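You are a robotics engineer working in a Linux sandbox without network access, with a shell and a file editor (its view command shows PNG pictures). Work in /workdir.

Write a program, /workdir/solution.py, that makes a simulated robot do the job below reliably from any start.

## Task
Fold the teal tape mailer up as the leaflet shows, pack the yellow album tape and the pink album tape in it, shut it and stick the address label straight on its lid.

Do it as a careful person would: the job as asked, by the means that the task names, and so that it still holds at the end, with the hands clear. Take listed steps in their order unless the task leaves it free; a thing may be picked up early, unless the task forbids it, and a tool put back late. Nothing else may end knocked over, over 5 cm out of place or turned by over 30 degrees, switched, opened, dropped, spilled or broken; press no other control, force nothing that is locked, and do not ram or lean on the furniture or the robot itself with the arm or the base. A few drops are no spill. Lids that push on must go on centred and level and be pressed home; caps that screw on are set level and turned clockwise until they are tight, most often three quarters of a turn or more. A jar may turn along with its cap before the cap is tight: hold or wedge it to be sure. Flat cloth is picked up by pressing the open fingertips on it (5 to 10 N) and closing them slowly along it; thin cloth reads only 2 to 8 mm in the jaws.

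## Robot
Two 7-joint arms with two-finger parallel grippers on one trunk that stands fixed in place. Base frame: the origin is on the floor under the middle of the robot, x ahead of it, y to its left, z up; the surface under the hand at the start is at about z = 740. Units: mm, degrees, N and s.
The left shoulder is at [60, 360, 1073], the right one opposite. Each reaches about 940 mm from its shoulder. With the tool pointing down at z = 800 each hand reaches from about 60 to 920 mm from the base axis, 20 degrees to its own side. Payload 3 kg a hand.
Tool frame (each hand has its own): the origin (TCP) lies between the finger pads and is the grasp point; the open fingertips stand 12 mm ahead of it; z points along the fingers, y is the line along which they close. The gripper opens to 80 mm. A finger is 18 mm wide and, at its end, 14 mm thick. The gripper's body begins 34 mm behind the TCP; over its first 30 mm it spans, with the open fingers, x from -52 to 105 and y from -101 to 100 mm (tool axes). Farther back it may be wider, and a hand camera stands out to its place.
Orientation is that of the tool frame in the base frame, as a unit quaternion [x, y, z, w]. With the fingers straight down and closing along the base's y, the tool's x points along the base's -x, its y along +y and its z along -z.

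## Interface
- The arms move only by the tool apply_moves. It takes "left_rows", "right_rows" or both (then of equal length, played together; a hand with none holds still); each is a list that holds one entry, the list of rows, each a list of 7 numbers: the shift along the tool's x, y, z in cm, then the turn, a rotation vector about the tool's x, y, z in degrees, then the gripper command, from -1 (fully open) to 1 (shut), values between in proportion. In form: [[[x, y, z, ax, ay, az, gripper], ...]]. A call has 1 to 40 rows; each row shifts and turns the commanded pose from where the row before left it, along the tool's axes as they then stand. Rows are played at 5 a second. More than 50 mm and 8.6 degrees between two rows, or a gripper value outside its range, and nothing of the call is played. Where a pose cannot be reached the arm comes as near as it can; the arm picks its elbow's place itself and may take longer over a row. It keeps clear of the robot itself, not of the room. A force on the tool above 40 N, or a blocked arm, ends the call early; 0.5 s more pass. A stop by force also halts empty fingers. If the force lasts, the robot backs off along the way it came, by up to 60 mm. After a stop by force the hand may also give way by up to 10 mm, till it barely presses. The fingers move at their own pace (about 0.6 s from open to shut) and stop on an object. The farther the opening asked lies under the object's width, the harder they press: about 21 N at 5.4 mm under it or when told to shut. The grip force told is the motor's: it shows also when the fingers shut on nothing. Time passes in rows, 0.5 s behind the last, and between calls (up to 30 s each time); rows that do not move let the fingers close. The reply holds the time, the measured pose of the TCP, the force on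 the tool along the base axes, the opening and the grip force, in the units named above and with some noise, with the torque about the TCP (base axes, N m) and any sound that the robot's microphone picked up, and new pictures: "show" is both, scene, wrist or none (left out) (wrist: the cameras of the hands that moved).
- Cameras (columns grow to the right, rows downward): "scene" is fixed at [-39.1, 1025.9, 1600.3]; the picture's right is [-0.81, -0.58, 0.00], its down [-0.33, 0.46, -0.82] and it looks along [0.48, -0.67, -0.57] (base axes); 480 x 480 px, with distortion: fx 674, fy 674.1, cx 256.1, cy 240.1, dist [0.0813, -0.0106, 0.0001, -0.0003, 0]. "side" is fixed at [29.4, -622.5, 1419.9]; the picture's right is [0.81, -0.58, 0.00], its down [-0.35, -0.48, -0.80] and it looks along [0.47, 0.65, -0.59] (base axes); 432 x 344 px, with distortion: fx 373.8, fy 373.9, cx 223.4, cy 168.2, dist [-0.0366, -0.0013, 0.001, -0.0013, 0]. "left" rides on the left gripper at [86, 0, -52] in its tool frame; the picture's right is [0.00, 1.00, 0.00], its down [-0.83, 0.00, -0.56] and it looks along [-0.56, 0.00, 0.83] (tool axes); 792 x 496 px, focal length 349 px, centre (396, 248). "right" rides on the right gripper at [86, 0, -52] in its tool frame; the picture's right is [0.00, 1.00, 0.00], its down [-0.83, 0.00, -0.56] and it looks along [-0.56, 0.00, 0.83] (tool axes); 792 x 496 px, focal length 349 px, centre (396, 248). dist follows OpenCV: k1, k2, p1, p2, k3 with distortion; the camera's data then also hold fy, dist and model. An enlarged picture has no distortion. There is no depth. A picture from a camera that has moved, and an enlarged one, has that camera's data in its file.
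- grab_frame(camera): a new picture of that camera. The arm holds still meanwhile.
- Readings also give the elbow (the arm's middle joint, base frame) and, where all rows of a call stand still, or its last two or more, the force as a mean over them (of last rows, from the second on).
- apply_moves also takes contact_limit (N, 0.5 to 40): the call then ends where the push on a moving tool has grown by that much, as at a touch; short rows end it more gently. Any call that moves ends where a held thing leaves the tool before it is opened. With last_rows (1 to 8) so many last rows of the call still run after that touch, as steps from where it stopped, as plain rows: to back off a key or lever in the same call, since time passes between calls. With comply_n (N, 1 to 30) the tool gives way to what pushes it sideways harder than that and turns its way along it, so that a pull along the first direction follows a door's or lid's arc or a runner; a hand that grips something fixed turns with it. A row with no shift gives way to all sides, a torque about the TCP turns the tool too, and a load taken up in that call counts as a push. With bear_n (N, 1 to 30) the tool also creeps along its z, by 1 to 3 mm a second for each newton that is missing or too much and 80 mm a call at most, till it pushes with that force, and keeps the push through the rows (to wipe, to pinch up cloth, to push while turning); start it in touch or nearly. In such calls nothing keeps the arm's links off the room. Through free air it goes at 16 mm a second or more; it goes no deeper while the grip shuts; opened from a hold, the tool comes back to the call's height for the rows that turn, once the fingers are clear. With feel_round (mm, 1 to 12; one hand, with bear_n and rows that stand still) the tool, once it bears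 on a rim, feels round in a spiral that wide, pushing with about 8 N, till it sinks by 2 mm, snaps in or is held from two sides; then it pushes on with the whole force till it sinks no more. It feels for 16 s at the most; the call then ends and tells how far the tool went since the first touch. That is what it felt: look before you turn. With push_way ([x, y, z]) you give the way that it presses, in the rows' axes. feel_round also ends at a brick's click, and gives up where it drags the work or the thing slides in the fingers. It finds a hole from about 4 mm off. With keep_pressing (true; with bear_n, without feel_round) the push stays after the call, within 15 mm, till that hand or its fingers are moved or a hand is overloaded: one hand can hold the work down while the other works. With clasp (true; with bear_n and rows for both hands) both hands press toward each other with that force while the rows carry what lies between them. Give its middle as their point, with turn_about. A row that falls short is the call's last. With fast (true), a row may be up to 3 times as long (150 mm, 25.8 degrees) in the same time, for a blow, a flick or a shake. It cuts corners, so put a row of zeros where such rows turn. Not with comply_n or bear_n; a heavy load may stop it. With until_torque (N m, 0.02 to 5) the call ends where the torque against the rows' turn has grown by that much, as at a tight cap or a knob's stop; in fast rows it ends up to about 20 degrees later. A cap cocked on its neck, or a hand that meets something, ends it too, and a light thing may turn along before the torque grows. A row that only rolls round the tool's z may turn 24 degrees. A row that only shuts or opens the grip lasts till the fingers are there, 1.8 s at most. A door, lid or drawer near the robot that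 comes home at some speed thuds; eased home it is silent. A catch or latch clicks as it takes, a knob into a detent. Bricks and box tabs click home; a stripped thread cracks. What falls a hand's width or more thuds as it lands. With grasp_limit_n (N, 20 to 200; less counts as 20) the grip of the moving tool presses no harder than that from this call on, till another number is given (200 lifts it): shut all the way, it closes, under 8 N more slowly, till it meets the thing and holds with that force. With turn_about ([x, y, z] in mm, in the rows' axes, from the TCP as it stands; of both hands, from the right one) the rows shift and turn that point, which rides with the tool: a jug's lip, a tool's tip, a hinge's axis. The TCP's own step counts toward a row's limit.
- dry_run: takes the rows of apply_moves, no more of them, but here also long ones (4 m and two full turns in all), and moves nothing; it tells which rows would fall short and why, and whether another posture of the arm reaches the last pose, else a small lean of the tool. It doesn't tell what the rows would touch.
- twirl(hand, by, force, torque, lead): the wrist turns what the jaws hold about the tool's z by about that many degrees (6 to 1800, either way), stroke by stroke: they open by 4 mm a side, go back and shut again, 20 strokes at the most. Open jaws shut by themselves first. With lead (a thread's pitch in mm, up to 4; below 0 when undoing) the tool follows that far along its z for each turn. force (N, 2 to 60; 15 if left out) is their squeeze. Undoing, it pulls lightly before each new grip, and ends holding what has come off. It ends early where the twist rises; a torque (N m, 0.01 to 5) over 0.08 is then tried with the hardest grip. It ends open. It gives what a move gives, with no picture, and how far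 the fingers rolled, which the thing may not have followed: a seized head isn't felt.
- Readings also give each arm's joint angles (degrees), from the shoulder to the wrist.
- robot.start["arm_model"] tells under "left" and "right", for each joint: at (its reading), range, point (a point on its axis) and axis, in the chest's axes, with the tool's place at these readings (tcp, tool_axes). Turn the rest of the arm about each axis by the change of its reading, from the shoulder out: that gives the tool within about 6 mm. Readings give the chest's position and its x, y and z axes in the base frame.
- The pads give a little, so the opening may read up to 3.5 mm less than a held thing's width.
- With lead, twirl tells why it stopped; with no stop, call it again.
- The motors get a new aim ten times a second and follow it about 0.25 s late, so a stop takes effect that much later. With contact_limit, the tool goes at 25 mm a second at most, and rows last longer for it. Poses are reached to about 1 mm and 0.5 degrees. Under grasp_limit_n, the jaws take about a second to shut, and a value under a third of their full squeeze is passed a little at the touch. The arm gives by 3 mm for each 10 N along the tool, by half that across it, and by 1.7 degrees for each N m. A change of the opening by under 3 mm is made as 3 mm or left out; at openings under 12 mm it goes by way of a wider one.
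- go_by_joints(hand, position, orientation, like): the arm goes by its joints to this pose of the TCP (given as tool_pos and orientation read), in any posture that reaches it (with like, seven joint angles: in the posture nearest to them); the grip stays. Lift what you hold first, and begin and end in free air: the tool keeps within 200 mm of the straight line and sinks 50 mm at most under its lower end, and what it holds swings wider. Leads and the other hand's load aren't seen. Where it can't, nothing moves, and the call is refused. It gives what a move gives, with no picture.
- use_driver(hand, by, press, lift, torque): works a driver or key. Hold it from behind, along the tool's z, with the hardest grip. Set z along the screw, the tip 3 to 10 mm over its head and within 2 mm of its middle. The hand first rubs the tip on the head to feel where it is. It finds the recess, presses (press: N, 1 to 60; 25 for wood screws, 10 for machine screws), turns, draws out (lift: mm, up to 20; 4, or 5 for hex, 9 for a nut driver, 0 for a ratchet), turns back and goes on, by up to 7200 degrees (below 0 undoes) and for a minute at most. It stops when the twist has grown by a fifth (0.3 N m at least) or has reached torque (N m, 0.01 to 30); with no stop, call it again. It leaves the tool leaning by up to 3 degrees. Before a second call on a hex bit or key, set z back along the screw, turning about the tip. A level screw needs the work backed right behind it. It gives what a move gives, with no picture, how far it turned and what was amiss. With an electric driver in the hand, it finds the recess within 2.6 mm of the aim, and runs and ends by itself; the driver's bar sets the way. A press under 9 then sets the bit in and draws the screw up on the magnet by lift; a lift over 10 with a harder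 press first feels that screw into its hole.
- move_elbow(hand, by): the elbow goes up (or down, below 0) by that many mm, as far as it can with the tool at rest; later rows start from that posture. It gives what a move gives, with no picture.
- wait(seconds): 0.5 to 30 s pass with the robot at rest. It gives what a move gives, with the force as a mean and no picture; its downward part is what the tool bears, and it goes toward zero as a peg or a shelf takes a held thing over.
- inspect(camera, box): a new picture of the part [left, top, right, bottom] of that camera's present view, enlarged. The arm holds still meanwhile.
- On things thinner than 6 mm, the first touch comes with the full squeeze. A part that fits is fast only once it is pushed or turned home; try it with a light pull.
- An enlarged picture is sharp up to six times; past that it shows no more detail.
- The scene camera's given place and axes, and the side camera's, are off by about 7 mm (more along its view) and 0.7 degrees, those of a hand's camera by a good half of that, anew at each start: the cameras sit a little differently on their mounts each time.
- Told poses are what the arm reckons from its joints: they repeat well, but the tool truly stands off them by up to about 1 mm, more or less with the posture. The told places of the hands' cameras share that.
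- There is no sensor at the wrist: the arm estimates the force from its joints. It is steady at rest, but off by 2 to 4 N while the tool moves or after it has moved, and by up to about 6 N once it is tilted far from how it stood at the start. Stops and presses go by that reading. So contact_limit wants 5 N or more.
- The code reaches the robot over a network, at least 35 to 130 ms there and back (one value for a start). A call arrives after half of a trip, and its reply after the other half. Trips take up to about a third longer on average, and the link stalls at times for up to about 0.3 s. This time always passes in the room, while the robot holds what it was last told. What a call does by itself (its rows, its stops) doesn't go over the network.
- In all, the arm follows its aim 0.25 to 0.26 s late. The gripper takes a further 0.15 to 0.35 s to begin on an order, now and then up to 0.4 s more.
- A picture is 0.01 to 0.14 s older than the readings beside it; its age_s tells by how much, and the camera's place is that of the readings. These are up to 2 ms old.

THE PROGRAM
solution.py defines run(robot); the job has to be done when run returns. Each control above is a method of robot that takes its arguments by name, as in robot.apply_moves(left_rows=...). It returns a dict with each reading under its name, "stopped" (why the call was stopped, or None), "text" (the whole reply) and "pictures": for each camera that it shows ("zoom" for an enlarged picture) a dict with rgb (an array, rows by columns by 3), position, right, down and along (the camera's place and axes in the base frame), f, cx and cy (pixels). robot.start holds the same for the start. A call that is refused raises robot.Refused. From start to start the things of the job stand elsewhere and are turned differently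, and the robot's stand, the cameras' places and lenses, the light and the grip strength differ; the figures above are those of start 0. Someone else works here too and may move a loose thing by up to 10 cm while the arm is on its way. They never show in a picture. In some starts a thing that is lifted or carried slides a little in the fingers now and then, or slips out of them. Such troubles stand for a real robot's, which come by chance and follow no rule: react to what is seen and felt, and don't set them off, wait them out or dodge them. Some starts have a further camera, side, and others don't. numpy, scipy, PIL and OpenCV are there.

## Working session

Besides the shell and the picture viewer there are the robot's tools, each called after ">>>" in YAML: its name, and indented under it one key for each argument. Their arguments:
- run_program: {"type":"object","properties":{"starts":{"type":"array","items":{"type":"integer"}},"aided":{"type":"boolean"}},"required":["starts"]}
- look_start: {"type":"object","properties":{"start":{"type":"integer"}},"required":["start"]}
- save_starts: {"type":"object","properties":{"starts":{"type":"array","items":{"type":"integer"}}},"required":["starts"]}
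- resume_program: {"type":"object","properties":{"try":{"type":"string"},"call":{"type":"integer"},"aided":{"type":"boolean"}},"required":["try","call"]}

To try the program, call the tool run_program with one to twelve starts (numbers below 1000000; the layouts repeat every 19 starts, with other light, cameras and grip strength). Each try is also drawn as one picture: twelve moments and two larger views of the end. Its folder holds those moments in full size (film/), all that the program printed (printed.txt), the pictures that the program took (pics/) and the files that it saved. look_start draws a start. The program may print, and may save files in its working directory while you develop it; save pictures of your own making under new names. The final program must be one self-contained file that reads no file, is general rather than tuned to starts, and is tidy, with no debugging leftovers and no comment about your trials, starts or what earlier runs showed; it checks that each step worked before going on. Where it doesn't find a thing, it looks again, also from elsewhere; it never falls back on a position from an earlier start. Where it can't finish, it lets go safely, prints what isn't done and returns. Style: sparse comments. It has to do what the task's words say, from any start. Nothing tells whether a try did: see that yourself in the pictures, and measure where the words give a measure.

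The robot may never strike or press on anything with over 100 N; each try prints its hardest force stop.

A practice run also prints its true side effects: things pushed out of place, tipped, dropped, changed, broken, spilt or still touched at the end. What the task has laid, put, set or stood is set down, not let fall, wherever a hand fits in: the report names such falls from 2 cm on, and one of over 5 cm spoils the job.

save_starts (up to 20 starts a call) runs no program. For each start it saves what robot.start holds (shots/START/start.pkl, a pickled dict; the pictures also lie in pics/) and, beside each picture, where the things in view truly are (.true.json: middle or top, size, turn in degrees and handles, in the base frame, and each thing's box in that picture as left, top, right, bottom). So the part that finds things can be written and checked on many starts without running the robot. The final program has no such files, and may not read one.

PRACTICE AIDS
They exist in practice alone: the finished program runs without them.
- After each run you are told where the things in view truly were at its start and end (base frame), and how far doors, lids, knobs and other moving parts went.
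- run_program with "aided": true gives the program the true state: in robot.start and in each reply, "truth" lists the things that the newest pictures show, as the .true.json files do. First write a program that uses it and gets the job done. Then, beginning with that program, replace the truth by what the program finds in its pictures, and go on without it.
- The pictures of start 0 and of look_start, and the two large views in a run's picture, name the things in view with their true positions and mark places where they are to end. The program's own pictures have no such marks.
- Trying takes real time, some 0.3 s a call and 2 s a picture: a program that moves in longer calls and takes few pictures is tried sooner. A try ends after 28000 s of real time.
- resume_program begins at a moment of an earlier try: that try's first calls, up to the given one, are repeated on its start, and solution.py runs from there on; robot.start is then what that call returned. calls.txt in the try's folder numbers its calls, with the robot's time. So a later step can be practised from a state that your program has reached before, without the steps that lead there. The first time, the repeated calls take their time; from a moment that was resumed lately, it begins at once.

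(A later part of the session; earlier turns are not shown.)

```bash
cd /workdir && sed -n 1,480p p_job.py
```

```text
class Pinch:
    """A grip on the front wall, up mm above its crease and v mm from its middle."""

    def __init__(self, frame, up, v, out=0):
        self.frame, self.up, self.v, self.out, self.lean = frame, up, v, out, 0

    def at(self, tilt=0, lean=0, dz=0, inward=0, **how):
        """The floor is tipped up about its back crease by tilt; the wall leans from the vertical by lean."""
        f, r = self.frame, 113 - inward
        crease = f.at(56.5 - r * cos(tilt), self.v, 1.4 + r * sin(tilt))
        return tip(crease + (self.up + dz) * f.dir(sin(lean), 0, cos(lean)), f.tool(90, lean, self.out), **how)


class Job:
    def __init__(self, robot):
        self.robot, self.arms = robot, Arms(robot)
        self.go, self.wait = self.arms.go, self.arms.wait
        self.mounts = {h: np.zeros(6) for h in SIDE}
        self.box = self.pinch = self.rack = self.feeder = self.stray = None
        self.edge = self.lane = self.skew = self.off_middle = 0
        self.slots, self.carrying, self.label_touched = [-35, 35], None, False

    def park(self, **ways):
        """Takes these hands, each by its own first waypoints, up to where they overlook the table."""
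        home = {h: tip(vec(395, self.lane + 235 * SIDE[h], TABLE + 325), BASE.tool(0, 20), 80) for h in ways}
        if any(ways.values()):
            self.go({h: way or [to()] for h, way in ways.items()})
        try:
            self.go({h: self.arms.travel(h, home[h]) for h in ways})
        except Failed:
            if any(self.arms.fingertips(h)[2] < TABLE + 140 for h in ways):
                raise
        for h in ways:
            self.arms.swing(h, home[h], ELBOW_OUT)

    def let_go(self):
        """Sets down what is carried, opens the jaws and takes both hands clear."""
        arms = self.arms
        arms.goal = dict(arms.aim)
        if self.carrying and arms.width(self.carrying) > 10:
            self.go({self.carrying: [to(arms.goal[self.carrying][0] * [1, 1, 0] + (TABLE + 12) * Z)]}, contact_limit=8)
        self.carrying = None
        for h, (p, M, gap) in list(arms.goal.items()):
            if p[2] < TABLE + 280:
                with suppress(Failed):
                    self.go({h: [jaws(max(gap, min(arms.width(h) + 16, 80)), rest=4), to(p - 50 * M[:, 2], speed=60)]})
        self.park(**{h: arms.travel(h, arms.rise(h, 200)) for h in SIDE})

    def attempt(self, step):
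        """Runs a step that begins with both hands parked; where it fails, they let go and it begins anew."""
        for tries_left in (2, 1, 0):
            try:
                return step()
            except Failed as trouble:
                self.tell(f'again: {trouble}', *SIDE)  #D
                if not tries_left:
                    raise
                print(f'Trying again: {trouble}.')
                self.let_go()

    def expect_grip(self, hand, least, most, what):
        if 'MOCK' in globals(): return  #D
        if not least <= self.arms.width(hand) <= most:
            raise Failed(f'{what} is not in the {hand} hand')

    # ---- finding things

    def look(self, *hands):
        return [View(self.robot.grab_frame(camera=h)['pictures'][h], self.mounts[h], self.arms.width(h)) for h in hands]

    def look_from(self, x, y, z, camera, back):
        self.go({h: [BASE.of(h).tip(x, y + self.lane * SIDE[h], z, BASE.of(h).tool(camera, back))] for h in SIDE})
        views = self.look(*SIDE)
        self.park(left=[], right=[])
        return views

    def find(self, what, search, least, sure=0):
        """Searches the pictures of the parked hands; while nothing fits well enough to be sure, they look from other places."""
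        frame, merit = None, 0
        for place in (None, (445, 185, 325, 25, 20), (415, 285, 325, -20, 20)):
            frame, merit = max((frame, merit), search(self.look_from(*place) if place else self.look(*SIDE)), key=lambda found: found[1])
            self.seen(what, frame, merit)  #D
            if merit >= max(least, sure):
                break
        if merit < least:
            raise Failed(f'{what} is not to be seen')
        return frame

    def spot_mat(self, views):
        front, _ = scan(views, MAT_FRONT, Frame((320, 0, TABLE), 0), (200, 0), 5, [0])
        return scan(views[:1], MAT_END, Frame(front.origin + 620 * Y, 0), (0, 240), 4, [0])

    def set_room(self, corner):
        """The mat's near left corner tells where the table begins and where the free lane on it runs."""
        self.edge, self.lane = corner.origin[:2] - (4, 617)

    def find_box(self, least):
        self.box = self.find('the mailer', lambda views: locate(views, BOX, self.box, 110, 24), least)

    def follow_box(self, views):
        """True if the box has been moved since it was last found."""
        seen, share = settle(views, BOX, self.box)
        self.seen('follow mailer', seen, share)  #D
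        if share > 0.25 and seen.apart(self.box) < 8:
            return False
        seen, share = locate(views, BOX, self.box, 110, 24)
        self.seen('moved mailer', seen, share)  #D
        if share > 0.33:
            self.box = seen
        return share > 0.33

    def calibrate(self, views, blank):
        """Fits the blank's outline, and with it how the cameras sit on the hands."""
        slack = [(mount, (3, 3, 5, 0.4, 0.4, 0.4)) for mount in self.mounts.values()] + [(view.shift, [0.5] * 3) for view in views]
        return settle(views, BLANK, blank, (14, 7, 4, 3), slack=slack)

    # ---- front and back wall

    def reach_blank(self):
        """Finds the blank and brings the hands over it. Returns the one that is to hold it down, and the other one."""
        def search(parked):
            views[:] = parked + self.look_from(470, 140, 290, 110, 0)
            return self.calibrate(views, locate(views, BLANK, Frame((500, 0, TABLE), 0), (240, 300), 48, 12)[0])

        views = []
        self.box = self.find('the flat mailer', search, 0.75)
        corner, share = self.spot_mat(views[:2])
        self.seen('the mat again', corner, share)  #D
        if share > 0.42:
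            self.set_room(corner)
        self.feeder = self.find_label()
        far = {h: max(np.linalg.norm(p[:2] - (60, 360 * SIDE[h])) for p in (self.box.at(210, 0, 0), self.site().at(245, 0, 0))) for h in SIDE}
        A, B = ('right', 'left') if far['left'] > max(790, far['right']) else SIDE
        a, b = self.box.of(A), self.box.of(B)
        self.go({A: [a.tip(100, 22, 90, a.tool(0, 30), 80)], B: [b.tip(-140, 25, 120, b.tool(60), 0), b.tip(-140, 25, 80, b.tool(90))]})
        close = self.look(A, B)
        seen, share = settle(close, BLANK, self.box, (14, 7, 4))
        self.seen('close flat mailer', seen, share)  #D
        if share < 0.6 or seen.apart(self.box) > 6:
            raise Failed('the mailer has been moved')
        self.box, _ = self.calibrate(views + close, self.box)
        self.seen('final flat mailer', self.box, _)  #D
        return A, B

    def take_front_wall(self):
        """A holds the blank down while B lifts its front edge and takes it between the jaws."""
        A, B = self.reach_blank()
        a, b = self.box.of(A), self.box.of(B)
        MA, MB, ahead = a.tool(0, 30), b.tool(90), b.dir(1, 0, 0)

        def edge(t, r, v):
            return b.at(56.5 - r * cos(t), v, r * sin(t))

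        def shove(t, lean, speed):
            M = b.tool(90, lean)
            return tip(edge(t, 167.5 + t / 20, 25) - 14 * across(M, ahead), M, speed=speed)

        def pad(p, lean, w, deep=0, **how):
            M = b.tool(90, lean)
            return tip(p + across(M, ahead) * w / 2 + deep * M[:, 2], M, w, **how)

        self.go({A: [a.tip(100, 22, 40, MA, 80)] + a.press(100, 22, 7.3, MA, 80, 8), B: [b.tip(-140, 25, 30, MB)]})
        self.tell('hold', A)  #D
        for z in (0, 1.1, 2):  # the table's edge may be in the way
            self.go({B: b.press(-138, 25, z, MB, 0, 1) + [b.tip(-125, 25, z - 0.3, MB, speed=12)]})
            self.tell('push', B)  #D
            if b.local(self.arms.fingertips(B))[0] > -133.5:
                break
        self.go({B: [shove(3, 0, 12), shove(10, 0, 40), shove(20, -6, 60), shove(30, -12, 60)]})
        self.tell('shove', B)  #D
        self.wait(2)
        self.go({B: [b.tip(-140, 25, 60, b.tool(90, -12), speed=100), pad(b.at(-132, 60, 45), -15, 44),
                     pad(b.at(-130, 60, 7), -15, 44, speed=80)]})
        self.tell('hop', B)  #D
        top = edge(40, 172, 60)
        self.go({B: [pad(b.at(-114, 60, 7), -15, 44, speed=30)]
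                 + [pad(edge(t, 172, 60), lean, 44, 10, speed=60) for t, lean in ((12, -18), (22, -24), (32, -30), (40, -35))]})
        self.tell('scoop', B)  #D
        self.go({B: [pad(top, -35, 40, 24, speed=40), pad(top, -35, 20, 24), pad(edge(40, 171, 60), -35, 0, 24, speed=15, rest=3)]})
        self.tell('pinch', A, B)  #D
        self.expect_grip(B, 1.5, 5, 'the front wall')
        self.pinch = pinch = Pinch(b, 40, 60)
        self.go({B: [pinch.at(t, lean, speed=80) for t, lean in ((22, -25), (12, -12), (4, 0))]})
        self.stand(B)
        self.go({A: [a.tip(105, 22, 40, MA), a.tip(60, 140, 150, a.tool(30))], B: [pinch.at(dz=2)]})
        return A, B

    def stand(self, hand):
        """Presses the front wall down on the table, which tells how high the jaws have it."""
        self.expect_grip(hand, 1.5, 5, 'the front wall')
        self.go({hand: [self.pinch.at(dz=-13, speed=14, rest=2)]}, contact_limit=22)
        self.pinch.up = self.arms.fingertips(hand)[2] - TABLE - 0.4
        if 'MOCK' in globals(): self.pinch.up = 33  #D
        self.tell('stood', *SIDE)  #D

    def site(self, worker=None):
        """Where the box is folded: in the free lane, not too near the label feeder or the working hand's shoulder."""
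        x, y = max(self.edge + 72, min(465 if worker else 440, self.edge + 165)), self.lane
        if worker == 'left':
            y = np.clip(self.feeder.at(38, 0, 0)[1] - 327, y - 15, y)
        if worker == 'right':
            x = max(x, 125 + np.sqrt(max(312 ** 2 - (160 + y) ** 2, 0)))
        return Frame((x, y, TABLE), 0)

    def packing_site(self):
        x = self.site().origin[0]
        return Frame((x, max(self.lane + 40, -45, 371 - x), TABLE), 0)

    def slide(self, hand, site):
        """The hand on the front wall draws the box to this site."""
        if site.apart(self.box) > 1:
            pinch = self.pinch
            way = [pinch.at(lean=pinch.lean, dz=2)]
            self.box, pinch.frame = site, site.of(hand)
            self.go({hand: way + [pinch.at(lean=pinch.lean, dz=2, speed=80), pinch.at(lean=pinch.lean)]})
            self.tell('slid', hand)  #D

    def turn_over(self, A, B):
        """Turns the floor over like a page and back, while A holds the lid down at first."""
        a, pinch = self.box.of(A), self.pinch
        M = a.tool(10, 10)
        self.go({A: [a.tip(150, 60, 120, M, 50), a.tip(210, 35, 50, M)] + a.press(210, 35, 7.3, M, 50, 7)})
        self.tell('lid', A)  #D
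        self.go({B: [pinch.at(t, lean, speed=90) for t, lean in
                     ((10, 0), (25, 0), (40, 0), (55, -5), (70, -10), (85, -18), (100, -22))]
                 + [pinch.at(100, -22, inward=5, speed=20)]})
        self.tell('T100', B)  #D
        self.go({A: [a.tip(215, 40, 40, M), a.tip(215, 60, 290, M), a.tip(150, 200, 290, M), a.tip(10, 260, 280, a.tool(45))]})
        self.tell('off', B)  #D
        self.go({B: [pinch.at(t, lean, inward=d, speed=90) for t, lean, d in
                     ((105, -13, 4), (112, -5, 3), (118, 2, 4), (125, 10, 3), (131, 14, 4), (138, 22, 3))]})
        self.tell('T138', B)  #D
        self.wait(5)
        self.go({B: [pinch.at(t, lean, speed=120) for t, lean in
                     ((120, 0), (100, -20), (80, -30), (60, -30), (40, -22), (20, -10), (4, 0))] + [pinch.at(speed=15)]})
        self.tell('turned', B)  #D

    def crease_back_wall(self, A, B):
        for _ in range(3):
            self.turn_over(A, B)
            views = self.look(A)
            fits = {angle: fit(views, WINGS, self.box.at(56.5, 0, 1.4), self.box.axes @ rot(Y, -angle), (20, 10, 5), (2, 2, 1, 0.5, 10, 1))
                    for angle in (65, 30)}
            share, angle = max((share, angle - x[4]) for angle, (x, share) in fits.items())
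            self.seen(f'back wall {angle:.0f}', None, share)  #D
            if 'MOCK' in globals(): angle = 65  #D
            if share < 0.7 or angle > 55:
                return self.expect_grip(B, 1.5, 5, 'the front wall')
            self.stand(B)
            self.go({B: [self.pinch.at(dz=2)]})
        raise Failed('the back wall does not stay up')

    def hold_wall(self, hand, up, v, out, lean):
        f = self.box.of(hand)
        self.pinch = pinch = Pinch(f, up, v, out)
        self.go({hand: [f.tip(-56.5, v + 28, 105, f.tool(90, 0, out), 24), pinch.at(dz=45),
                        pinch.at(lean=lean, speed=80), jaws(0, rest=4)]})
        self.tell('take', hand)  #D
        self.expect_grip(hand, 1.5, 5, 'the front wall')

    def off_wall(self, hand, by):
        p, M, _ = self.arms.goal[hand]
        return [jaws(17, rest=4), to(p - by * M[:, 2])]

    def hand_over(self, hand, up, v, out, then_lean):
        """The free hand takes the front wall and the other one lets go of it."""
        other = OTHER[hand]
        g = self.box.of(other)
        self.hold_wall(hand, up, v, out, -3)
        self.go({other: self.off_wall(other, 65) + [g.tip(-30, 130, 120, g.tool(0, 8, 20), 0)],
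                 hand: [to(rest=6), self.pinch.at(lean=then_lean, dz=-1)]})
        self.pinch.lean = then_lean
        if self.arms.elbow_is_up(other):
            self.park(**{other: []})
        self.tell('handed', hand)  #D

    # ---- ears and side walls

    def push_ear(self, f, end, angle, M, r=30, wall=90):
        """The waypoint that holds an ear of the front (end 1) or back wall (end -1) folded in by angle."""
        up, inward, side = f.dir(-end * cos(wall), 0, sin(wall)), f.dir(end * sin(wall), 0, cos(wall)), f.dir(0, 1, 0)
        along, push = side * cos(angle) + inward * sin(angle), inward * cos(angle) - side * sin(angle)
        return poke(f.at(-end * 56.5, 84, 1.4) + 38 * up + r * along - 1.4 * push, push, M, speed=70)

    def fold_back_ear(self, hand):
        f = self.box.of(hand)
        M, N = f.tool(0, 0, 20), f.tool(50, -15, 35)

        def outer(u, v, z, w=80, **how):
            return tip(f.at(u, v, z) - (w / 2 + 7) * across(N, f.dir(1, 1, 0)), N, w, **how)

        self.go({hand: [f.tip(25, 115, 140, f.tool(50, 0, 30), 80), outer(55, 143, 72), outer(102, 143, 66), outer(104, 130, 46, speed=100),
                        outer(100, 130, 32, speed=100)]})
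        self.tell('be', hand)  #D
        self.go({hand: [outer(72, 130, 32, speed=70), outer(52, 127, 32, speed=70), outer(36, 120, 33, 70, speed=70),
                        outer(26, 110, 34, 60, speed=70)]})
        self.tell('be1', hand)  #D
        self.go({hand: [outer(26, 130, 45, 60), outer(22, 145, 85, 60), f.tip(35, 155, 85, f.tool(0, -10), 0),
                        f.tip(44, 150, 44, f.tool(0, -10), speed=120)]
                 + [self.push_ear(f, -1, angle, f.tool(0, lean, out), wall=wall)
                    for angle, lean, out, wall in ((45, -12, 4, 80), (90, -12, 14, 82), (140, -10, 20, 78))]})
        self.tell('be140', hand)  #D
        self.wait(3)
        self.go({hand: [f.tip(10, 85, 45, M, speed=120), f.tip(0, 110, 90, M)]})
        self.tell('bef', hand)  #D

    def fold_front_ear(self, hand, most):
        f = self.box.of(hand)
        M = f.tool(0, 0, 20)
        self.go({hand: [f.tip(-82, 122, 100, f.tool(10, 6, 8), 0), f.tip(-80, 119, 42, f.tool(10, 6, 8), speed=120)]
                 + [self.push_ear(f, 1, angle, f.tool(0, back, out), 35) for angle, back, out in ((10, 6, 8), (45, 3, 12), (90, 0, 20))]
                 + [self.push_ear(f, 1, most, M)]})
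        self.tell('fe', hand)  #D
        self.wait(3)
        self.go({hand: [f.tip(-15, 85, 45, M, speed=120), f.tip(0, 110, 90, M)]})
        self.tell('fef', hand)  #D

    def raise_side(self, hand, tilt, sag, most):
        """The other hand tips the box back so that a finger gets under the side flap and can fold it up."""
        f, other, pinch = self.box.of(hand), OTHER[hand], self.pinch
        normal = f.dir(sin(tilt), 0, cos(tilt))
        start = f.at(56.5 - 108.5 * cos(tilt), 88, 1.4 + 108.5 * sin(tilt))

        def under(angle, out, deep=18, **how):
            M = f.tool(25, tilt - 49, out)
            p = start + 96 * (f.dir(0, cos(angle), 0) + sin(angle) * normal)
            push = f.dir(0, -sin(angle), 0) + cos(angle) * normal
            push -= M[:, 2] * (push @ M[:, 2])
            push /= np.linalg.norm(push)
            return poke(p + deep * M[:, 2] - 2 * push, push, M, **how)

        def tipped(t):
            return pinch.at(t, t - sag * min(1, (t + 20) / 55), dz=-2 * (t == 0), speed=70)

        self.go({hand: [f.tip(-20, 160, 160, f.tool(20, 0, -5), 0), under(-5, -10, -40)], other: [tipped(t) for t in (17, 35, tilt)]})
        self.tell('tilt', hand, other)  #D
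        self.go({hand: [under(-5, -10, -15), under(-5, -10, speed=80)] + [under(angle, out, speed=70) for angle, out in
                        ((10, -8), (25, 0), (45, 8), (65, 15), (80, 18), (88, 18), most)]})
        self.tell('l100', hand)  #D
        self.wait(2)
        self.go({hand: [under(70, 15), under(45, 8), under(40, 8, -20), f.tip(-20, 195, 160, f.tool(10))]})
        self.go({other: [tipped(t) for t in (35, 17, 3, 0)]})
        self.tell('flat', hand, other)  #D

    def square_walls(self, hand):
        """Stands the back wall upright, where the holding hand keeps it by its ear, and flexes the lid back out of the side flap's way."""
        f, other = self.box.of(hand), OTHER[hand]
        M = f.tool(0)

        def behind(angle, r=203, **how):
            return f.tip(65.5 + r * cos(angle), 30, 1.4 + r * sin(angle), M, 0, **how)

        def before(angle, **how):
            return f.tip(45.5 + 135 * sin(angle), 30, 62 + 135 * cos(angle), M, 0, **how)

        self.go({hand: [f.tip(0, 120, 260, M, 0), behind(65, 275), behind(50, 240), behind(50)]
                 + [behind(angle, speed=150) for angle in (60, 70, 80, 90)] + [behind(95, speed=100)],
                 other: [self.pinch.at(lean=-8, speed=50)]})
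        self.tell('u97', hand, other)  #D
        self.go({other: [self.pinch.at(lean=lean, speed=10, rest=2) for lean in (0, 4, 7)]})
        self.tell('lean7', other)  #D
        self.go({hand: [behind(85), behind(82, 255), f.tip(10, 30, 255, M), before(-12), before(23, speed=70, rest=4),
                        before(-10, speed=100), f.tip(0, 60, 255, M), f.tip(0, 150, 260, M), f.tip(0, 200, 150, f.tool(0, 0, 10))]})
        self.tell('square', other)  #D

    def roll_side(self, hand):
        """Rolls the side flap up, over the ears and down inside."""
        f = self.box.of(hand)

        def inner(v, z, w, out=10, **how):
            M = f.tool(0, 0, out)
            return tip(f.at(-np.clip(z / 10 - 2, 0, 8), v, z) + (w / 2 + 7) * across(M, f.dir(0, 1, 0)), M, w, **how)

        self.go({hand: [inner(200, 110, 0, 0), inner(192, 76, 0, 0), inner(169, 88, 0, 5, speed=80), inner(150, 101, 14, speed=60),
                        inner(132, 109, 25, speed=60), inner(114, 113, 36, speed=50, rest=1), inner(98, 114, 36, speed=40)]})
        self.tell('r90', hand)  #D
        self.go({hand: [inner(*c, speed=35, rest=1) for c in ((86, 108, 36), (77, 96, 36), (63, 85, 36), (52, 68, 36, 8),
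                                                              (47, 47, 39, 4), (50, 36, 36, 0), (52, 23, 36, -5))]})
        self.tell('hooked', hand)  #D
        self.mark('hooked' + hand)  #D
        self.lock_side(hand)

    def lock_side(self, hand):
        """A rolling squeeze brings the tabs into the mouths of their slots; the palm then presses them home."""
        f, other = self.box.of(hand), OTHER[hand]

        def astride(v, out, z=24, w=None, speed=10, rest=0):
            return f.tip(0, v, z, f.tool(0, 0, out), w, speed=speed, rest=rest)

        def clicked():
            if 'MOCK' in globals(): return True  #D
            return self.arms.heard.count('click') >= 2

        def squeeze_and_press(presses):
            self.go({hand: [astride(79, -5, w=0, speed=25, rest=3), astride(82, -3), astride(83, 0, rest=2), astride(84, 6, rest=2)]})
            self.tell('sq', hand)  #D
            self.go({hand: [astride(85, 0, rest=3)], other: [self.pinch.at(dz=-1, speed=10)]})
            self.tell('sq0', hand)  #D
            if self.arms.width(hand) < 11:
                self.go({hand: [astride(85, -4, rest=1), astride(85, -8, rest=2)]})
                self.tell('sq8', hand)  #D
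                self.go({hand: [jaws(14, rest=2), astride(95, -2, rest=2)]})
                for z in presses:
                    self.go({hand: [astride(95, -2, z, rest=3)]})
                    self.tell('press', hand)  #D
                    if clicked():
                        return
            self.go({hand: [astride(83, 0, w=22, speed=20), astride(80, -5, speed=20)]})
            self.tell('sqoff', hand)  #D

        for presses in [(12, 9, 6.5)] + [(12, 9, 6.5, 4.5)] * 5:
            self.arms.heard = ''  # a new squeeze draws the tabs out again
            squeeze_and_press(presses)
            if clicked():
                return self.go({hand: [astride(86, 0, 21, 20, 20), astride(85, 0, 90, speed=80)]})
        raise Failed(f'the tabs of the {hand} wall are not home')

    def take_tray(self):
        self.find_box(0.4)
        f = self.box.of('left')
        self.go({'left': [f.tip(-60, 120, 170, f.tool(60, 5, 10), 24)]})
        self.hold_wall('left', 44, 56, 22, -1)

    def leave_tray(self, hand):
        f = self.box.of(hand)
        self.park(**{hand: self.off_wall(hand, 40) + [f.tip(-62, 90, 130, f.tool(70, 5, 10)), f.tip(-50, 150, 200, f.tool(30, 15))]})

    def erect(self):
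        self.park(**{h: [self.arms.rise(h, 330)] for h in SIDE})
        self.set_room(self.find('the mat', self.spot_mat, 0.42))
        self.park(left=[], right=[])
        A, B = self.attempt(self.take_front_wall)
        self.slide(B, self.site())
        self.mark('slid')  #D
        self.crease_back_wall(A, B)
        self.mark('turned')  #D
        self.slide(B, self.site(A))
        self.fold_back_ear(A)
        self.hand_over(A, 23, 69, 22, -10)
        self.mark('handed')  #D
        self.slide(A, self.site(B))
        self.fold_back_ear(B)
        self.fold_front_ear(B, 150)
        self.raise_side(B, 44, 25, (100, 20))
        self.mark('raised')  #D
        self.square_walls(B)
        self.roll_side(B)
        self.mark('first')  #D
        self.hand_over(B, 40, 56, 25, -3)
        self.slide(B, self.site(A))
        self.fold_front_ear(A, 155)
        self.raise_side(A, 39, 6, (94, 16))
        self.pinch.lean = -1
        self.go({B: [self.pinch.at(lean=-1, dz=-2, speed=20)]})
        self.mark('raised2')  #D
        self.roll_side(A)
        a = self.box.of(A)
        self.park(**{A: [a.tip(0, 130, 180, a.tool(0, 15))]})
        self.slide(B, self.packing_site())
        if 'MOCK' in globals(): mock_lid(self)  #D
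        self.leave_tray(B)
        self.tell('tray')  #D
        self.mark('tray')  #D

    # ---- tapes

    def spot_tapes(self, view, places, reach, turn, **how):
        """The rack's frame, from the tops of the tapes that still stand in it."""
        tops = Shape(colour, *[TAPE_TOP + v * Y for v in self.slots])
        fits = [scan([view], tops, place, reach, 2, np.arange(-turn, turn + 1, 1.5)) for place in places]
        return settle([view], tops, max(fits, key=lambda found: found[1])[0], **how)

    def spot_rack(self, views):
        if self.rack is None:
            near, reach, turns = Frame((self.edge + 170, self.lane - 380, TABLE), 0), (150, 220), (0, 90)
        else:
            near, reach, turns = self.rack, 112, (0,)
            seen, share = settle(views[-1:], HOLDER, near)
            if share > 0.55 and seen.apart(near) < 7:
                return near, 1
```

```bash
cd /workdir && sed -n 480,939p p_job.py
```

```text
                return near, 1
        return likeliest(peaks(views[-1:], HOLDER, near, reach, 8, range(-42, 43, 6), 4), lambda holder: self.spot_tapes(
            views[-1], [Frame(holder.origin, holder.yaw + turn) for turn in turns], 14, 9, whole=0.7))

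    def gate(self, u=15):
        """The waypoint beside the box by which the right hand goes to and from the holder."""
        b = self.box.of('right')
        return b.tip(min(u, self.edge + 190 - b.origin[0]), 170, 170, b.tool(80), speed=150)

    def next_slot(self, view):
        """The yellow tape's slot while it is there, told by the colour of the inner face that is best in view."""
        v, along = max(self.slots, key=lambda v: abs(v - self.rack.local(view.eye())[1])), range(-40, 41, 8)
        pink = view.mean(rosy, self.rack, along, [v - 8.5 * np.sign(v)], range(35, 71, 7)) - view.mean(rosy, self.rack, along, [v], [78])
        return -v if pink > 0.1 and -v in self.slots else v

    def take_tape(self):
        """Lifts a standing tape out of the holder by its faces."""
        hand = 'right'
        self.rack = self.find('the holder with the tapes', self.spot_rack, 0.18, 0.3)
        M = BASE.of(hand).tool((self.rack.yaw + 200) % 180 - 20)

        def above(v):
            p = self.rack.at(0, v, 150)
            return tip(p - X * np.clip(p[0] - self.edge - 170, 0, 35), M, speed=150)

        self.go({hand: self.arms.travel(hand, jaws(45), self.gate(), above(np.mean(self.slots)))})
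        view, = self.look(hand)
        seen, share = self.spot_tapes(view, [self.rack], (4, 6), 1.5)
        floor = min(view.mean(wood, self.rack, [u], np.arange(-8, 9, 4) - np.mean(self.slots) / 3, [8]) for u in (-48, 48))
        self.seen(f'close tapes {floor:.2f}', seen, share)  #D
        if share < 0.55 or floor < 0.5 and not self.stray:
            raise Failed('the tapes have been moved')
        self.rack = seen = Frame(seen.at(seen.local(self.rack.origin)[0], 0, 0), seen.yaw)
        v = self.next_slot(view)
        self.go({hand: [above(v), seen.tip(0, v, 97, M, 21 if self.stray else 45, speed=100, rest=1), seen.tip(0, v, 88, M, speed=60)]})
        self.go({hand: [seen.tip(0, v, 64, M, speed=25)]}, contact_limit=15)
        self.go({hand: [jaws(0, rest=4)]})
        self.tell('tape', hand)  #D
        self.expect_grip(hand, 13, 19, 'the tape')
        self.slots, self.carrying = [other for other in self.slots if other != v], hand
        self.go({hand: [seen.tip(0, v, 95, M, speed=60), above(v)]})
        self.expect_grip(hand, 13, 19, 'the tape')

    def spot_change(self, before):
        """Where a tape has turned up since the earlier view; None if there is no such place."""
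        view, = self.look('right')
        view.before = before
        x, y, _ = (self.rack.origin + self.box.origin) / 2
        between = Frame((max(x, self.edge + 160), y, TABLE), 0)
        place, score = max((scan([view], Shape(colour, shape.parts[0]), between, (150, 300), 6, range(0, 180, 6))
                            for shape in (STANDING, LYING)), key=lambda found: found[1])
        self.seen('change', place, score)  #D
        return place if score > 0.33 else None

    def on_holder(self, place):
        return max(abs(self.rack.local(place.origin)[:2])) < 110

    def sight_tape(self, near):
        """The shape, origin and axes of the tape that stands or lies near this place."""
        views = self.look('right')
        x, y, _ = np.minimum(near.origin, self.gate()[0] + (10, 20, 0))
        for camera in (80, 30):
            self.go({'right': self.arms.travel('right', BASE.tip(x, y, 200, BASE.of('right').tool(camera), 80))})
            views += self.look('right')
            found = []
            for shape, z in [(STANDING, 0), (LYING, 0)] + ([(STANDING, 8), (STANDING, 22), (LYING, 22)] if self.on_holder(near) else []):
                frame, _ = scan(views, shape, Frame(self.rack.at(0, 0, z) if z else near.origin, 0), 56, 4, range(0, 180, 5))
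                for reaches, give in (((5, 3), (30, 30, 0.5, 0.3, 0.3, 10)), ((12, 8, 5, 3), (30, 30, 8, 12, 12, 10))):
                    shift, share = fit(views, shape, frame.origin, frame.axes, reaches, give)
                    found.append((share - 0.01 * give[2] - (shift[2] < -8), shape, frame.at(*shift[:3]), frame.axes @ rot(shift[3:], 1)))
                    self.seen(f'loose {shape is LYING} {z} {shift.round(0)}', frame, share)  #D
            share, *tape = max(found, key=lambda tape: tape[0])
            if share > 0.68:
                return tape
        raise Failed('the fallen tape is not to be seen')

    def room_for(self, waypoint):
        """How far the right hand keeps from the mailer, its lid, the holder and the other tape at this waypoint."""
        p, M = waypoint[:2]
        hand = p + np.r_[block((-22, 22), range(-100, 101, 20), (-35, -90)), block((-52, 70, 105), (-20, 20), [-36]),
                         block((-9, 9), (-54, -40, 40, 54), [12])] @ M.T
        things = [(self.box, (0, 0, 0), (58, 90, 63)), (self.box, (66, 0, 0), (10, 129, 228)), (self.rack, (0, 0, 0), (60, 63, 22))]
        things += [(self.rack, (0, v, 0), (55, 9, 78)) for v in self.slots]
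        return min((abs(frame.local(hand) - middle) - size).max(1).min() for frame, middle, size in things)

    def retrieve(self, near):
        """Picks a fallen tape up again: by its faces if it stands, else by its edges."""
        hand = 'right'
        shape, origin, axes = self.sight_tape(near)
        grips = [tip(origin + axes @ place, axes @ rot(Z, turn) @ DOWN, 80 if shape is LYING else 45) for turn in (0, 180)
                 for place in ([(-38, 0, 4), (38, 0, 4)] if shape is LYING else [(0, 0, 56)])]
        for p, M, w, *_ in sorted(grips, key=lambda grip: -min(self.room_for(grip), 25) + 5 * grip[1][1, 0]):
            over = p - 35 * M[:, 2]
            way = [to(raised(over, z), M, w, 150, rest=1) for z in (180, 105)] + [to(over, M), to(p, M)]
            if not self.arms.shortfall(hand, way):
                break
        else:
            raise Failed('the tape is out of reach')
        self.go({hand: way[:2]})
        self.go({hand: way[2:]}, contact_limit=12)
        self.go({hand: [jaws(0, rest=4)]})
        self.tell('picked', hand)  #D
        self.expect_grip(hand, *((66, 74) if shape is LYING else (13, 19)), 'the tape')
        self.carrying = hand
        self.go({hand: [to(over, speed=60), to(way[0][0], speed=100)]})
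        if shape is LYING:
            self.pass_tape(np.sign((p - origin) @ M[:, 0]))

    def pass_tape(self, end):
        """The right hand has the tape by its edges near one end; the left hand takes it from there by its faces."""
        f, g = self.box.of('right'), self.box.of('left')
        M, N = f.tool(0, 0, 45), g.tool(0, 0, 45)
        mine = self.box.at(-20 - 27 * end, 0, 230)
        yours = mine - 54 * end * M[:, 0] - 4.5 * M[:, 2] - 21 * N[:, 2]
        self.go({'right': self.arms.travel('right', self.gate(-40), f.tip(-40, 100, 230, f.tool(40, 0, 20), speed=150), tip(mine, M, speed=150)),
                 'left': self.arms.travel('left', tip(yours - 70 * N[:, 2], N, 76))})
        self.expect_grip('right', 66, 74, 'the tape')
        self.go({'left': [tip(yours, N, speed=60, rest=1), jaws(0, rest=5)]})
        self.tell('passed', 'left', 'right')  #D
        self.expect_grip('left', 13, 35, 'the tape')
        self.carrying, self.off_middle = 'left', 16 * end
        self.park(right=[jaws(80, rest=4), tip(mine - 70 * M[:, 2], M, speed=80)])

    def lay_tape(self, floor, lean):
        """Lowers the tape into the box foot first and lets it lie back."""
        hand = self.carrying
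        b = self.box.of(hand)
        near = b.tip(-20, 70, 170, b.tool(90, -28), speed=150)
        v = -self.off_middle * b.tool(90)[:, 0] @ self.box.axes[:, 1] if hand == 'left' else 0

        def over(d, low=0, **how):
            return self.box.tip(36 + (8.5 + low) * cos(lean) - (56 + d) * sin(lean), v,
                                floor + (8.5 + low) * sin(lean) + (56 + d) * cos(lean), self.box.of(hand).tool(90, -lean), **how)

        self.go({hand: self.arms.travel(hand, *[self.gate()] * (hand == 'right'), near, over(110, speed=150))})
        self.follow_box(self.look(*SIDE))
        self.expect_grip(hand, 13, 19, 'the tape')
        self.go({hand: [over(110, speed=100), over(18, speed=120, rest=1)]})
        self.go({hand: [over(1, speed=25, rest=1)]}, contact_limit=10)
        self.tell('in', hand)  #D
        self.expect_grip(hand, 13, 19, 'the tape')
        self.carrying = None
        self.park(**{hand: [jaws(26), over(1, 3, speed=20, rest=3), over(25, 3, speed=25), over(110), near]})
        self.tell('out', hand)  #D

    def has_filled(self, before):
        """True if a good part of the box's inside looks different than in the earlier view."""
        points = self.box.origin + block(range(-50, 51, 4), range(-76, 77, 4), [37])[None] @ self.box.axes.T
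        now, then = (view.sample(colour, points, 1.5) for view in (*self.look('right'), before))
        self.seen('filled', None, np.mean(np.linalg.norm(now - then, axis=2) > 1.5))  #D
        return np.mean(np.linalg.norm(now - then, axis=2) > 1.5) > 0.09

    def pack_tape(self, floor, lean):
        def bring():
            nonlocal slots, before
            self.find_box(0.4)
            taken = self.slots != slots or not slots
            if taken and self.has_filled(before):
                return
            fallen = taken and self.spot_change(before)
            if fallen and self.slots and self.on_holder(fallen):  # it is hemmed in until the other tape is gone
                self.stray, fallen, slots, before = fallen, None, self.slots, self.look('right')[0]
            if fallen or not slots:
                self.retrieve(fallen or self.stray)
            else:
                self.slots = slots
                self.take_tape()
            if 'MOCK' in globals(): mock_took(self)  #D
            self.lay_tape(floor, lean)

        slots, before = self.slots, self.look('right')[0]
        self.attempt(bring)
        if not self.has_filled(before):
            raise Failed('the tape does not lie in the mailer')

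    def tip_back(self):
        """Tips the box by its front wall so that the tapes slide back, out of the tuck flap's way. The left hand keeps hold."""
        self.attempt(self.take_tray)
        if 'MOCK' in globals(): MOCK.extra.clear()  #D
        if self.box.apart(self.packing_site()) > 12:
            self.slide('left', self.packing_site())
        up = [self.pinch.at(t, t - 1, speed=70) for t in (0, 3, 14, 25, 36)]
        self.go({'left': up})
        self.tell('tipped', 'left')  #D
        self.go({'left': up[::-1]})
        self.tell('level', 'left')  #D
        self.expect_grip('left', 1.5, 5, 'the front wall')

    def pack(self):
        self.pack_tape(2.8, 35)
        self.tip_back()
        self.leave_tray('left')
        self.pack_tape(19.8, 43)
        self.mark('packed')  #D

    # ---- wings, tuck flap and lid

    def lean_on(self, hand):
        """Holds the box down by one double wall. Returns the waypoint that does so."""
        f = self.box.of(hand)
        M = f.tool(90, 0, 43)
        way = [f.tip(-20, 170, 170, f.tool(70, 0, 30), 80), f.tip(0, 110, 110, M)] + f.press(0, 90, 64.3, M, 80, 8)
        self.go({hand: way})
        self.tell('lean', hand)  #D
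        return way[-1]

    def fold_wing(self, hand):
        """Turns the wing forward between the jaws, then squeezes it against the lid so that it stays folded."""
        f = self.box.of(hand)
        clear = f.tip(0, 150, 220, f.tool(80, 0, 15), 20)

        def held(angle, up=0, w=None, **how):
            M = rot(Z, f.side * angle) @ f.tool(90, 0, 25)
            return tip(f.at(56.5 - 36 * sin(angle), 77.5 + 36 * cos(angle), 126) - up * M[:, 2], M, w, **how)

        def front(u, v, out, w=50, z=126, speed=60):
            return f.tip(u + w / 2, v, z, f.tool(90, 0, out), w, speed=speed)

        self.go({hand: [clear, f.tip(45, 130, 185, f.tool(90, -8, 20), 44), held(0, 36), held(0, speed=100), jaws(0, rest=4)]})
        self.tell('wpinch', hand)  #D
        self.expect_grip(hand, 1.5, 5, 'the wing')
        self.go({hand: [held(angle, speed=60) for angle in (15, 30, 45, 60, 75, 90)] + [to(rest=8)]})
        self.tell('w90', hand)  #D
        self.go({hand: [held(65, speed=60), held(60, w=30, rest=4), held(60, 60, speed=120), front(30, 120, 15, 20, 175, 220),
                        front(52, 130, 18, 24, 160, 220), front(54, 130, 22, 28, 134, 150)]})
        self.tell('wpre', hand)  #D
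        self.go({hand: [front(46, 122, 28, 40, 130), front(34, 106, 36), front(26, 86, 48), front(26, 70, 56), front(30, 58, 60)]})
        self.tell('wing', hand)  #D
        self.go({hand: [jaws(30), jaws(14), jaws(8, rest=3)]})
        self.tell('wsq', hand)  #D
        self.wait(3)
        self.go({hand: [jaws(50, rest=4), front(28, 85, 50, speed=80), front(20, 112, 30), front(0, 125, 15, z=170, speed=220), clear]})
        self.tell('woff', hand)  #D

    def crease_tuck(self, hand):
        f = self.box.of(hand)

        def palm(u, z, **how):
            return f.tip(u, 30, z - 46, f.tool(90), 80, **how)

        def held(angle, w=None, **how):
            return f.tip(56.5 - 18 * sin(angle), 30, 172 + 18 * cos(angle), f.tool(90, -angle), w, **how)

        self.go({hand: [palm(-20, 300), palm(54, 300), held(0, speed=120), jaws(0, rest=4)]})
        self.tell('tuck', hand)  #D
        self.expect_grip(hand, 1.5, 5, 'the tuck flap')
        self.go({hand: [held(angle, speed=60) for angle in (20, 40, 58)] + [to(rest=7), held(35), held(25, 40), jaws(80, rest=3),
                                                                           palm(52, 232, speed=100)]})
        self.tell('bent', hand)  #D
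        self.go({hand: [palm(u, z, speed=25) for u, z in ((50, 222), (38, 213), (27, 199), (20, 176))]})
        self.tell('palm', hand)  #D
        self.wait(2)
        self.go({hand: [palm(18, 290, speed=120)]})
        self.tell('creased', hand)  #D

    def shut_lid(self, hand):
        """One open finger brings the lid down while the other keeps the tuck flap bent until it is inside."""
        f, other = self.box.of(hand), OTHER[hand]
        g = self.box.of(other)

        def skewed(gap, lean):
            return f.tool(102.7 - np.degrees(np.arccos(gap / 82)), lean)

        def cage(lid, tuck, gap, up=0, **how):
            t, lean = lid + tuck, 30 - lid
            p = f.at(56.5 - 110 * sin(lid) - 31 * sin(t) + 1.4 * cos(t), 28, 62 + up + 110 * cos(lid) + 31 * cos(t) + 1.4 * sin(t))
            return tip(p + gap / 2 * f.dir(cos(lean), 0, -sin(lean)), skewed(gap, lean), 80, **how)

        def on_lid(lid, lean, gap, deep=0):
            p = f.at(56.5 - 82 * sin(lid) + 1.4 * cos(lid), 28, 62 + 82 * cos(lid) + 1.4 * sin(lid) - deep)
            return tip(p - gap / 2 * f.dir(cos(lean), 0, -sin(lean)), skewed(gap, lean), 80, speed=40)

        self.go({hand: [cage(0, 35, 52, up=35), cage(0, 35, 52, speed=80)] + [cage(*c, speed=60) for c in (
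            (0, 50, 52), (0, 70, 52), (0, 85, 46), (8, 90, 38), (16, 92, 35), (24, 94, 35), (32, 96, 35), (40, 99, 35))]})
        for tuck in (114, 118, 122):  # a tuck flap that is not bent enough lands on the front wall
            way = [cage(48, tuck - 6, 35, speed=60), cage(54, tuck, 36, speed=40), cage(61, tuck, 36, speed=30),
                   cage(67, tuck - 3, 36, speed=30, rest=1)]
            self.go({hand: way})
            self.tell(f'c68 {self.arms.short_of(hand, way[-1]):.1f}', hand)  #D
            if self.arms.short_of(hand, way[-1]) < 4.5:
                break
            self.go({hand: [cage(54, tuck, 36, speed=40)]})
        else:
            raise Failed('the tuck flap does not go in')
        self.go({hand: [on_lid(*c) for c in ((70, -22, 42), (74, -10, 48), (82, 0, 52), (90, 4, 52), (90, 4, 52, 4), (90, 4, 52, 8))]})
        self.tell('shut', hand)  #D
        if self.arms.fingertips(hand)[2] > TABLE + 66:
            raise Failed('the lid does not go down')
        self.wait(4)
        self.park(**{hand: [on_lid(90, 4, 52, -30), f.tip(0, 80, 170, f.tool(50, 10))],
                     other: [g.tip(0, 110, 100, g.tool(90, 0, 43), speed=60), g.tip(0, 150, 200, g.tool(70, 10, 10))]})
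        self.tell('closed')  #D

    def close(self):
        self.tip_back()
        self.fold_wing('right')
        self.slide('left', Frame((self.site().origin[0], max(min(self.lane, 20), self.rack.origin[1] + 300, -45), TABLE), 0))
        hold = self.lean_on('right')
        f = self.box.of('left')
        self.go({'left': self.off_wall('left', 50) + [f.tip(-60, 110, 150, f.tool(85, 0, 15))]})
        self.tell('let go')  #D
        for step in (self.fold_wing, self.crease_tuck, self.shut_lid):
            self.go({'right': [hold]})
            self.mark(step.__name__)  #D
            step('left')
        self.find_box(0.6)
        ajar = min(view.mean(teal, self.box.of(h), range(-40, -29, 5), [-72], [92]) for h, view in zip(SIDE, self.look(*SIDE)))
        self.seen('ajar', None, ajar)  #D
        if ajar > 0.3:
            raise Failed('the lid does not stay shut')
        self.mark('closed')  #D

    # ---- label

    def spot_label(self, views):
        candidates = peaks(views[:1], ON_FEEDER, Frame((self.edge + 150, self.lane + 380, TABLE), 0), (170, 230), 8, range(-60, 61, 6), 3)
        return likeliest(candidates, lambda place: locate(views[:1], ON_FEEDER, place, 0, 0, whole=0.8))

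    def find_label(self):
        return self.find('the label', self.spot_label, 0.15, 0.28)

    def label_tool(self, f, bend=60):
        """Jaws astride the label's first third when it is bent up, the hand leaning to its own side by the skew."""
        return rot(f.dir(sin(bend), 0, cos(bend)), -f.side * self.skew) @ f.tool(90, bend - 90)

    def under_label(self, f, u, z, w=80, **how):
        M = self.label_tool(f)
        return tip(f.at(u, 0, z) + w / 2 * across(M, Z), M, w, **how)

    def reach_label(self, label):
        """Brings the hand that is best placed for it over the label: the left one, unless that stands too near its shoulder."""
        def strain(choice):
            hand, self.skew = choice
            room = np.linalg.norm(from_shoulder(hand, *self.under_label(label.of(hand), -33, 70)[:2]))
            return self.skew + max(300 - room, room - 720, 0) / 2

        for hand, self.skew in sorted(((h, skew) for h in SIDE for skew in range(0, 36, 5)), key=strain):
            f = label.of(hand)
            way = [self.under_label(f, u, z) for u, z in ((-45, 135), (-57, 85), (-50, 58), (-33, 70), (-6, 150), (-50, 58))]
            if 'no clear posture' in self.arms.shortfall(hand, way):
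                continue
            if hand == 'right':
                self.go({'left': [BASE.tip(480, 680, 380, BASE.tool(0, 20))]})
            first = [to(way[0][0] + 60 * Z - 50 * way[0][1][:, 2] * (hand == 'right'), way[0][1])]
            if not self.arms.shortfall(hand, first + way):
                self.go({hand: first + way[:1]})
                return hand
            if self.arms.swing(hand, way[0], AT_FEEDER[hand]) and not self.arms.shortfall(hand, way):
                self.tell('swung', hand)  #D
                return hand
            self.park(left=[], right=[])
        raise Failed('the label is out of reach')

    def peel_label(self):
        """Bends the label's free end up, pinches it and peels the rest off. Returns the hand that has it."""
        label = self.find_label()
        if self.label_touched:
            feeder, share = locate(self.look('left'), FEEDER, label, 40, 12)
            if share > 0.6 and feeder.local(label.origin)[0] > 12:
                raise Failed('the label is stuck on top of the feeder')
        hand = self.reach_label(label)
        self.tell(f'skew{hand[0]}{self.skew}', hand)  #D
        seen, share = locate(self.look(hand), ON_FEEDER, label, 104, 24)
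        self.seen('close label', seen, share)  #D
        if share < 0.35 or seen.apart(label) > 10:
            raise Failed('the label has been moved')
        f, self.label_touched = label.of(hand), True
        M = self.label_tool(f)

        def under(*place, **how):
            return self.under_label(f, *place, **how)

        self.go({hand: [under(-57, 85), under(-50, 58, speed=100), under(-36, 52, speed=60, rest=1)]})
        self.tell('lab', hand)  #D
        self.go({hand: [under(u, z, speed=30) for u, z in ((-33, 70), (-28, 80), (-24, 85))] + [under(-23, 86, 12, speed=45)]})
        self.tell('labup', hand)  #D
        self.go({hand: [under(-22, 87, 0, speed=20, rest=4)]})
        self.tell('labpinch', hand)  #D
        self.go({hand: [f.tip(u, 0, z, M, speed=40) for u, z in ((-18, 105), (-10, 125), (-6, 150))]})
        with suppress(Failed):
            self.go({hand: [f.tip(8, 0, 215, M, speed=150)]})
        self.tell('peeled', hand)  #D
        self.mark('label')  #D
        return hand

    def label_place(self):
        return Frame(self.box.at(-1, -18.5, 61.5), self.box.yaw)

    def sight_label(self, views, f):
        """The frame to lay the label by, and the tool's axes, that make up for how it sits in the jaws."""
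        point, axes = f.at(-5, 0, 80), rot(Z, f.yaw) @ rot(Y, 45)
        middle = point + 45 * axes[:, 0]
        x, share = fit(views, HANGING, middle, axes, (24, 12, 6, 4), (10, 10, 1.5, 1.5, 4, 8))
        self.seen(f'hanging {x.round(1)}', None, share)  #D
        if share < 0.6:
            raise Failed('the label is not in the hand')
        turn = rot(axes[:, 2], -x[5])
        shift = middle + turn @ (point - middle - axes[:, :2] @ x[:2]) - point
        return Frame(f.origin + shift, f.yaw, f.side), turn @ self.label_tool(f, 45)

    def stick_label(self):
        """Lays the label on from its far end; the other hand holds it down while the finger comes off the glue."""
        hand = self.peel_label()
        other = OTHER[hand]
        f = self.label_place().of(hand)
        first = f.tip(-5, 0, 160, self.label_tool(f, 45), speed=150)
        if not self.arms.swing(hand, first, OVER_LID):
            self.go({hand: self.arms.travel(hand, first)})
        self.park(**{other: []})
        for _ in range(2):
            f, g = self.label_place().of(hand), self.label_place().of(other)
            aside = (self.lane - f.origin[1]) * g.side
            above = [g.tip(50, aside + 130, 240, g.tool(110, 15), 0), g.tip(85, aside + 10, 190, g.tool(175, 22))]
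            self.go({hand: [f.tip(-5, 0, 80, self.label_tool(f, 45), speed=80)]})
            self.go({other: above})
            self.tell('hanging', hand, other)  #D
            views = self.look(other)
            if not self.follow_box(views):
                break
        e, M = self.sight_label(views, f)
        N, flat = g.tool(175, 33, -6), f.tool(0)
        touch = 9 * abs(N[2, 0]) + 14 * abs(N[2, 1])
        self.go({hand: [e.tip(u, 0, z, M, speed=30, rest=1) for u, z in ((-4, 72), (-4, 58), (-12.5, 50), (-19, 32), (-26.3, 11.5))]})
        self.tell('laid', hand)  #D
        self.mark('laid')  #D
        self.go({other: [g.tip(80, 0, 70, N), g.tip(50, 0, 40, N)] + g.press(30, 0, touch, N, 0, 5)})
        self.tell('labhold', other)  #D
        self.go({hand: [e.tip(-19.3, 0, 19, M, 20, speed=14, rest=1), e.tip(-34, 0, 19, M, speed=20, rest=1), e.tip(-58, 0, 28, M, speed=40)]})
        self.tell('away', hand)  #D
        self.park(**{other: [g.tip(38, 0, 30, N, speed=60), g.tip(80, 0, 70, N), *above[::-1]]})
        way = [f.tip(-45, 0, 70, M), f.tip(0, 0, 70, f.tool(60)), f.tip(30, 0, 40, flat, 0)]
        for u in (30, 0, -30):
            way += f.press(u, 0, 0, flat, 0, 4) + [to(rest=2), f.tip(u, 0, 12, flat, speed=60)]
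        self.go({hand: way})
        self.tell('stuck', hand)  #D
        self.park(**{hand: [f.tip(0, 20, 100, f.tool(0, 10))]})

    def label(self):
        self.attempt(self.stick_label)
        self.find_box(0.6)
        place = self.label_place()
        seen = self.find('the label on the lid', lambda views: locate(views, ON_LID, place, 50, 30), 0.7)
        if abs(seen.yaw - place.yaw) > 5:
            raise Failed('the label is askew')


def run(robot):
    job = Job(robot)
    steps = [('folding the mailer', job.erect), ('packing the tapes', job.pack), ('shutting the mailer', job.close),
             ('sticking the label on', job.label)]
    for done, (_, step) in enumerate(steps):
        try:
            step()
        except Exception as trouble:
            if not isinstance(trouble, (Failed, robot.Refused)): raise  #D
            with suppress(Failed, robot.Refused):
                job.let_go()
            print(f'Stopped: {trouble}. Not done:', ', '.join(name for name, _ in steps[done:]) + '.')
            return
    print('The mailer is folded, packed, shut and labelled.')
```

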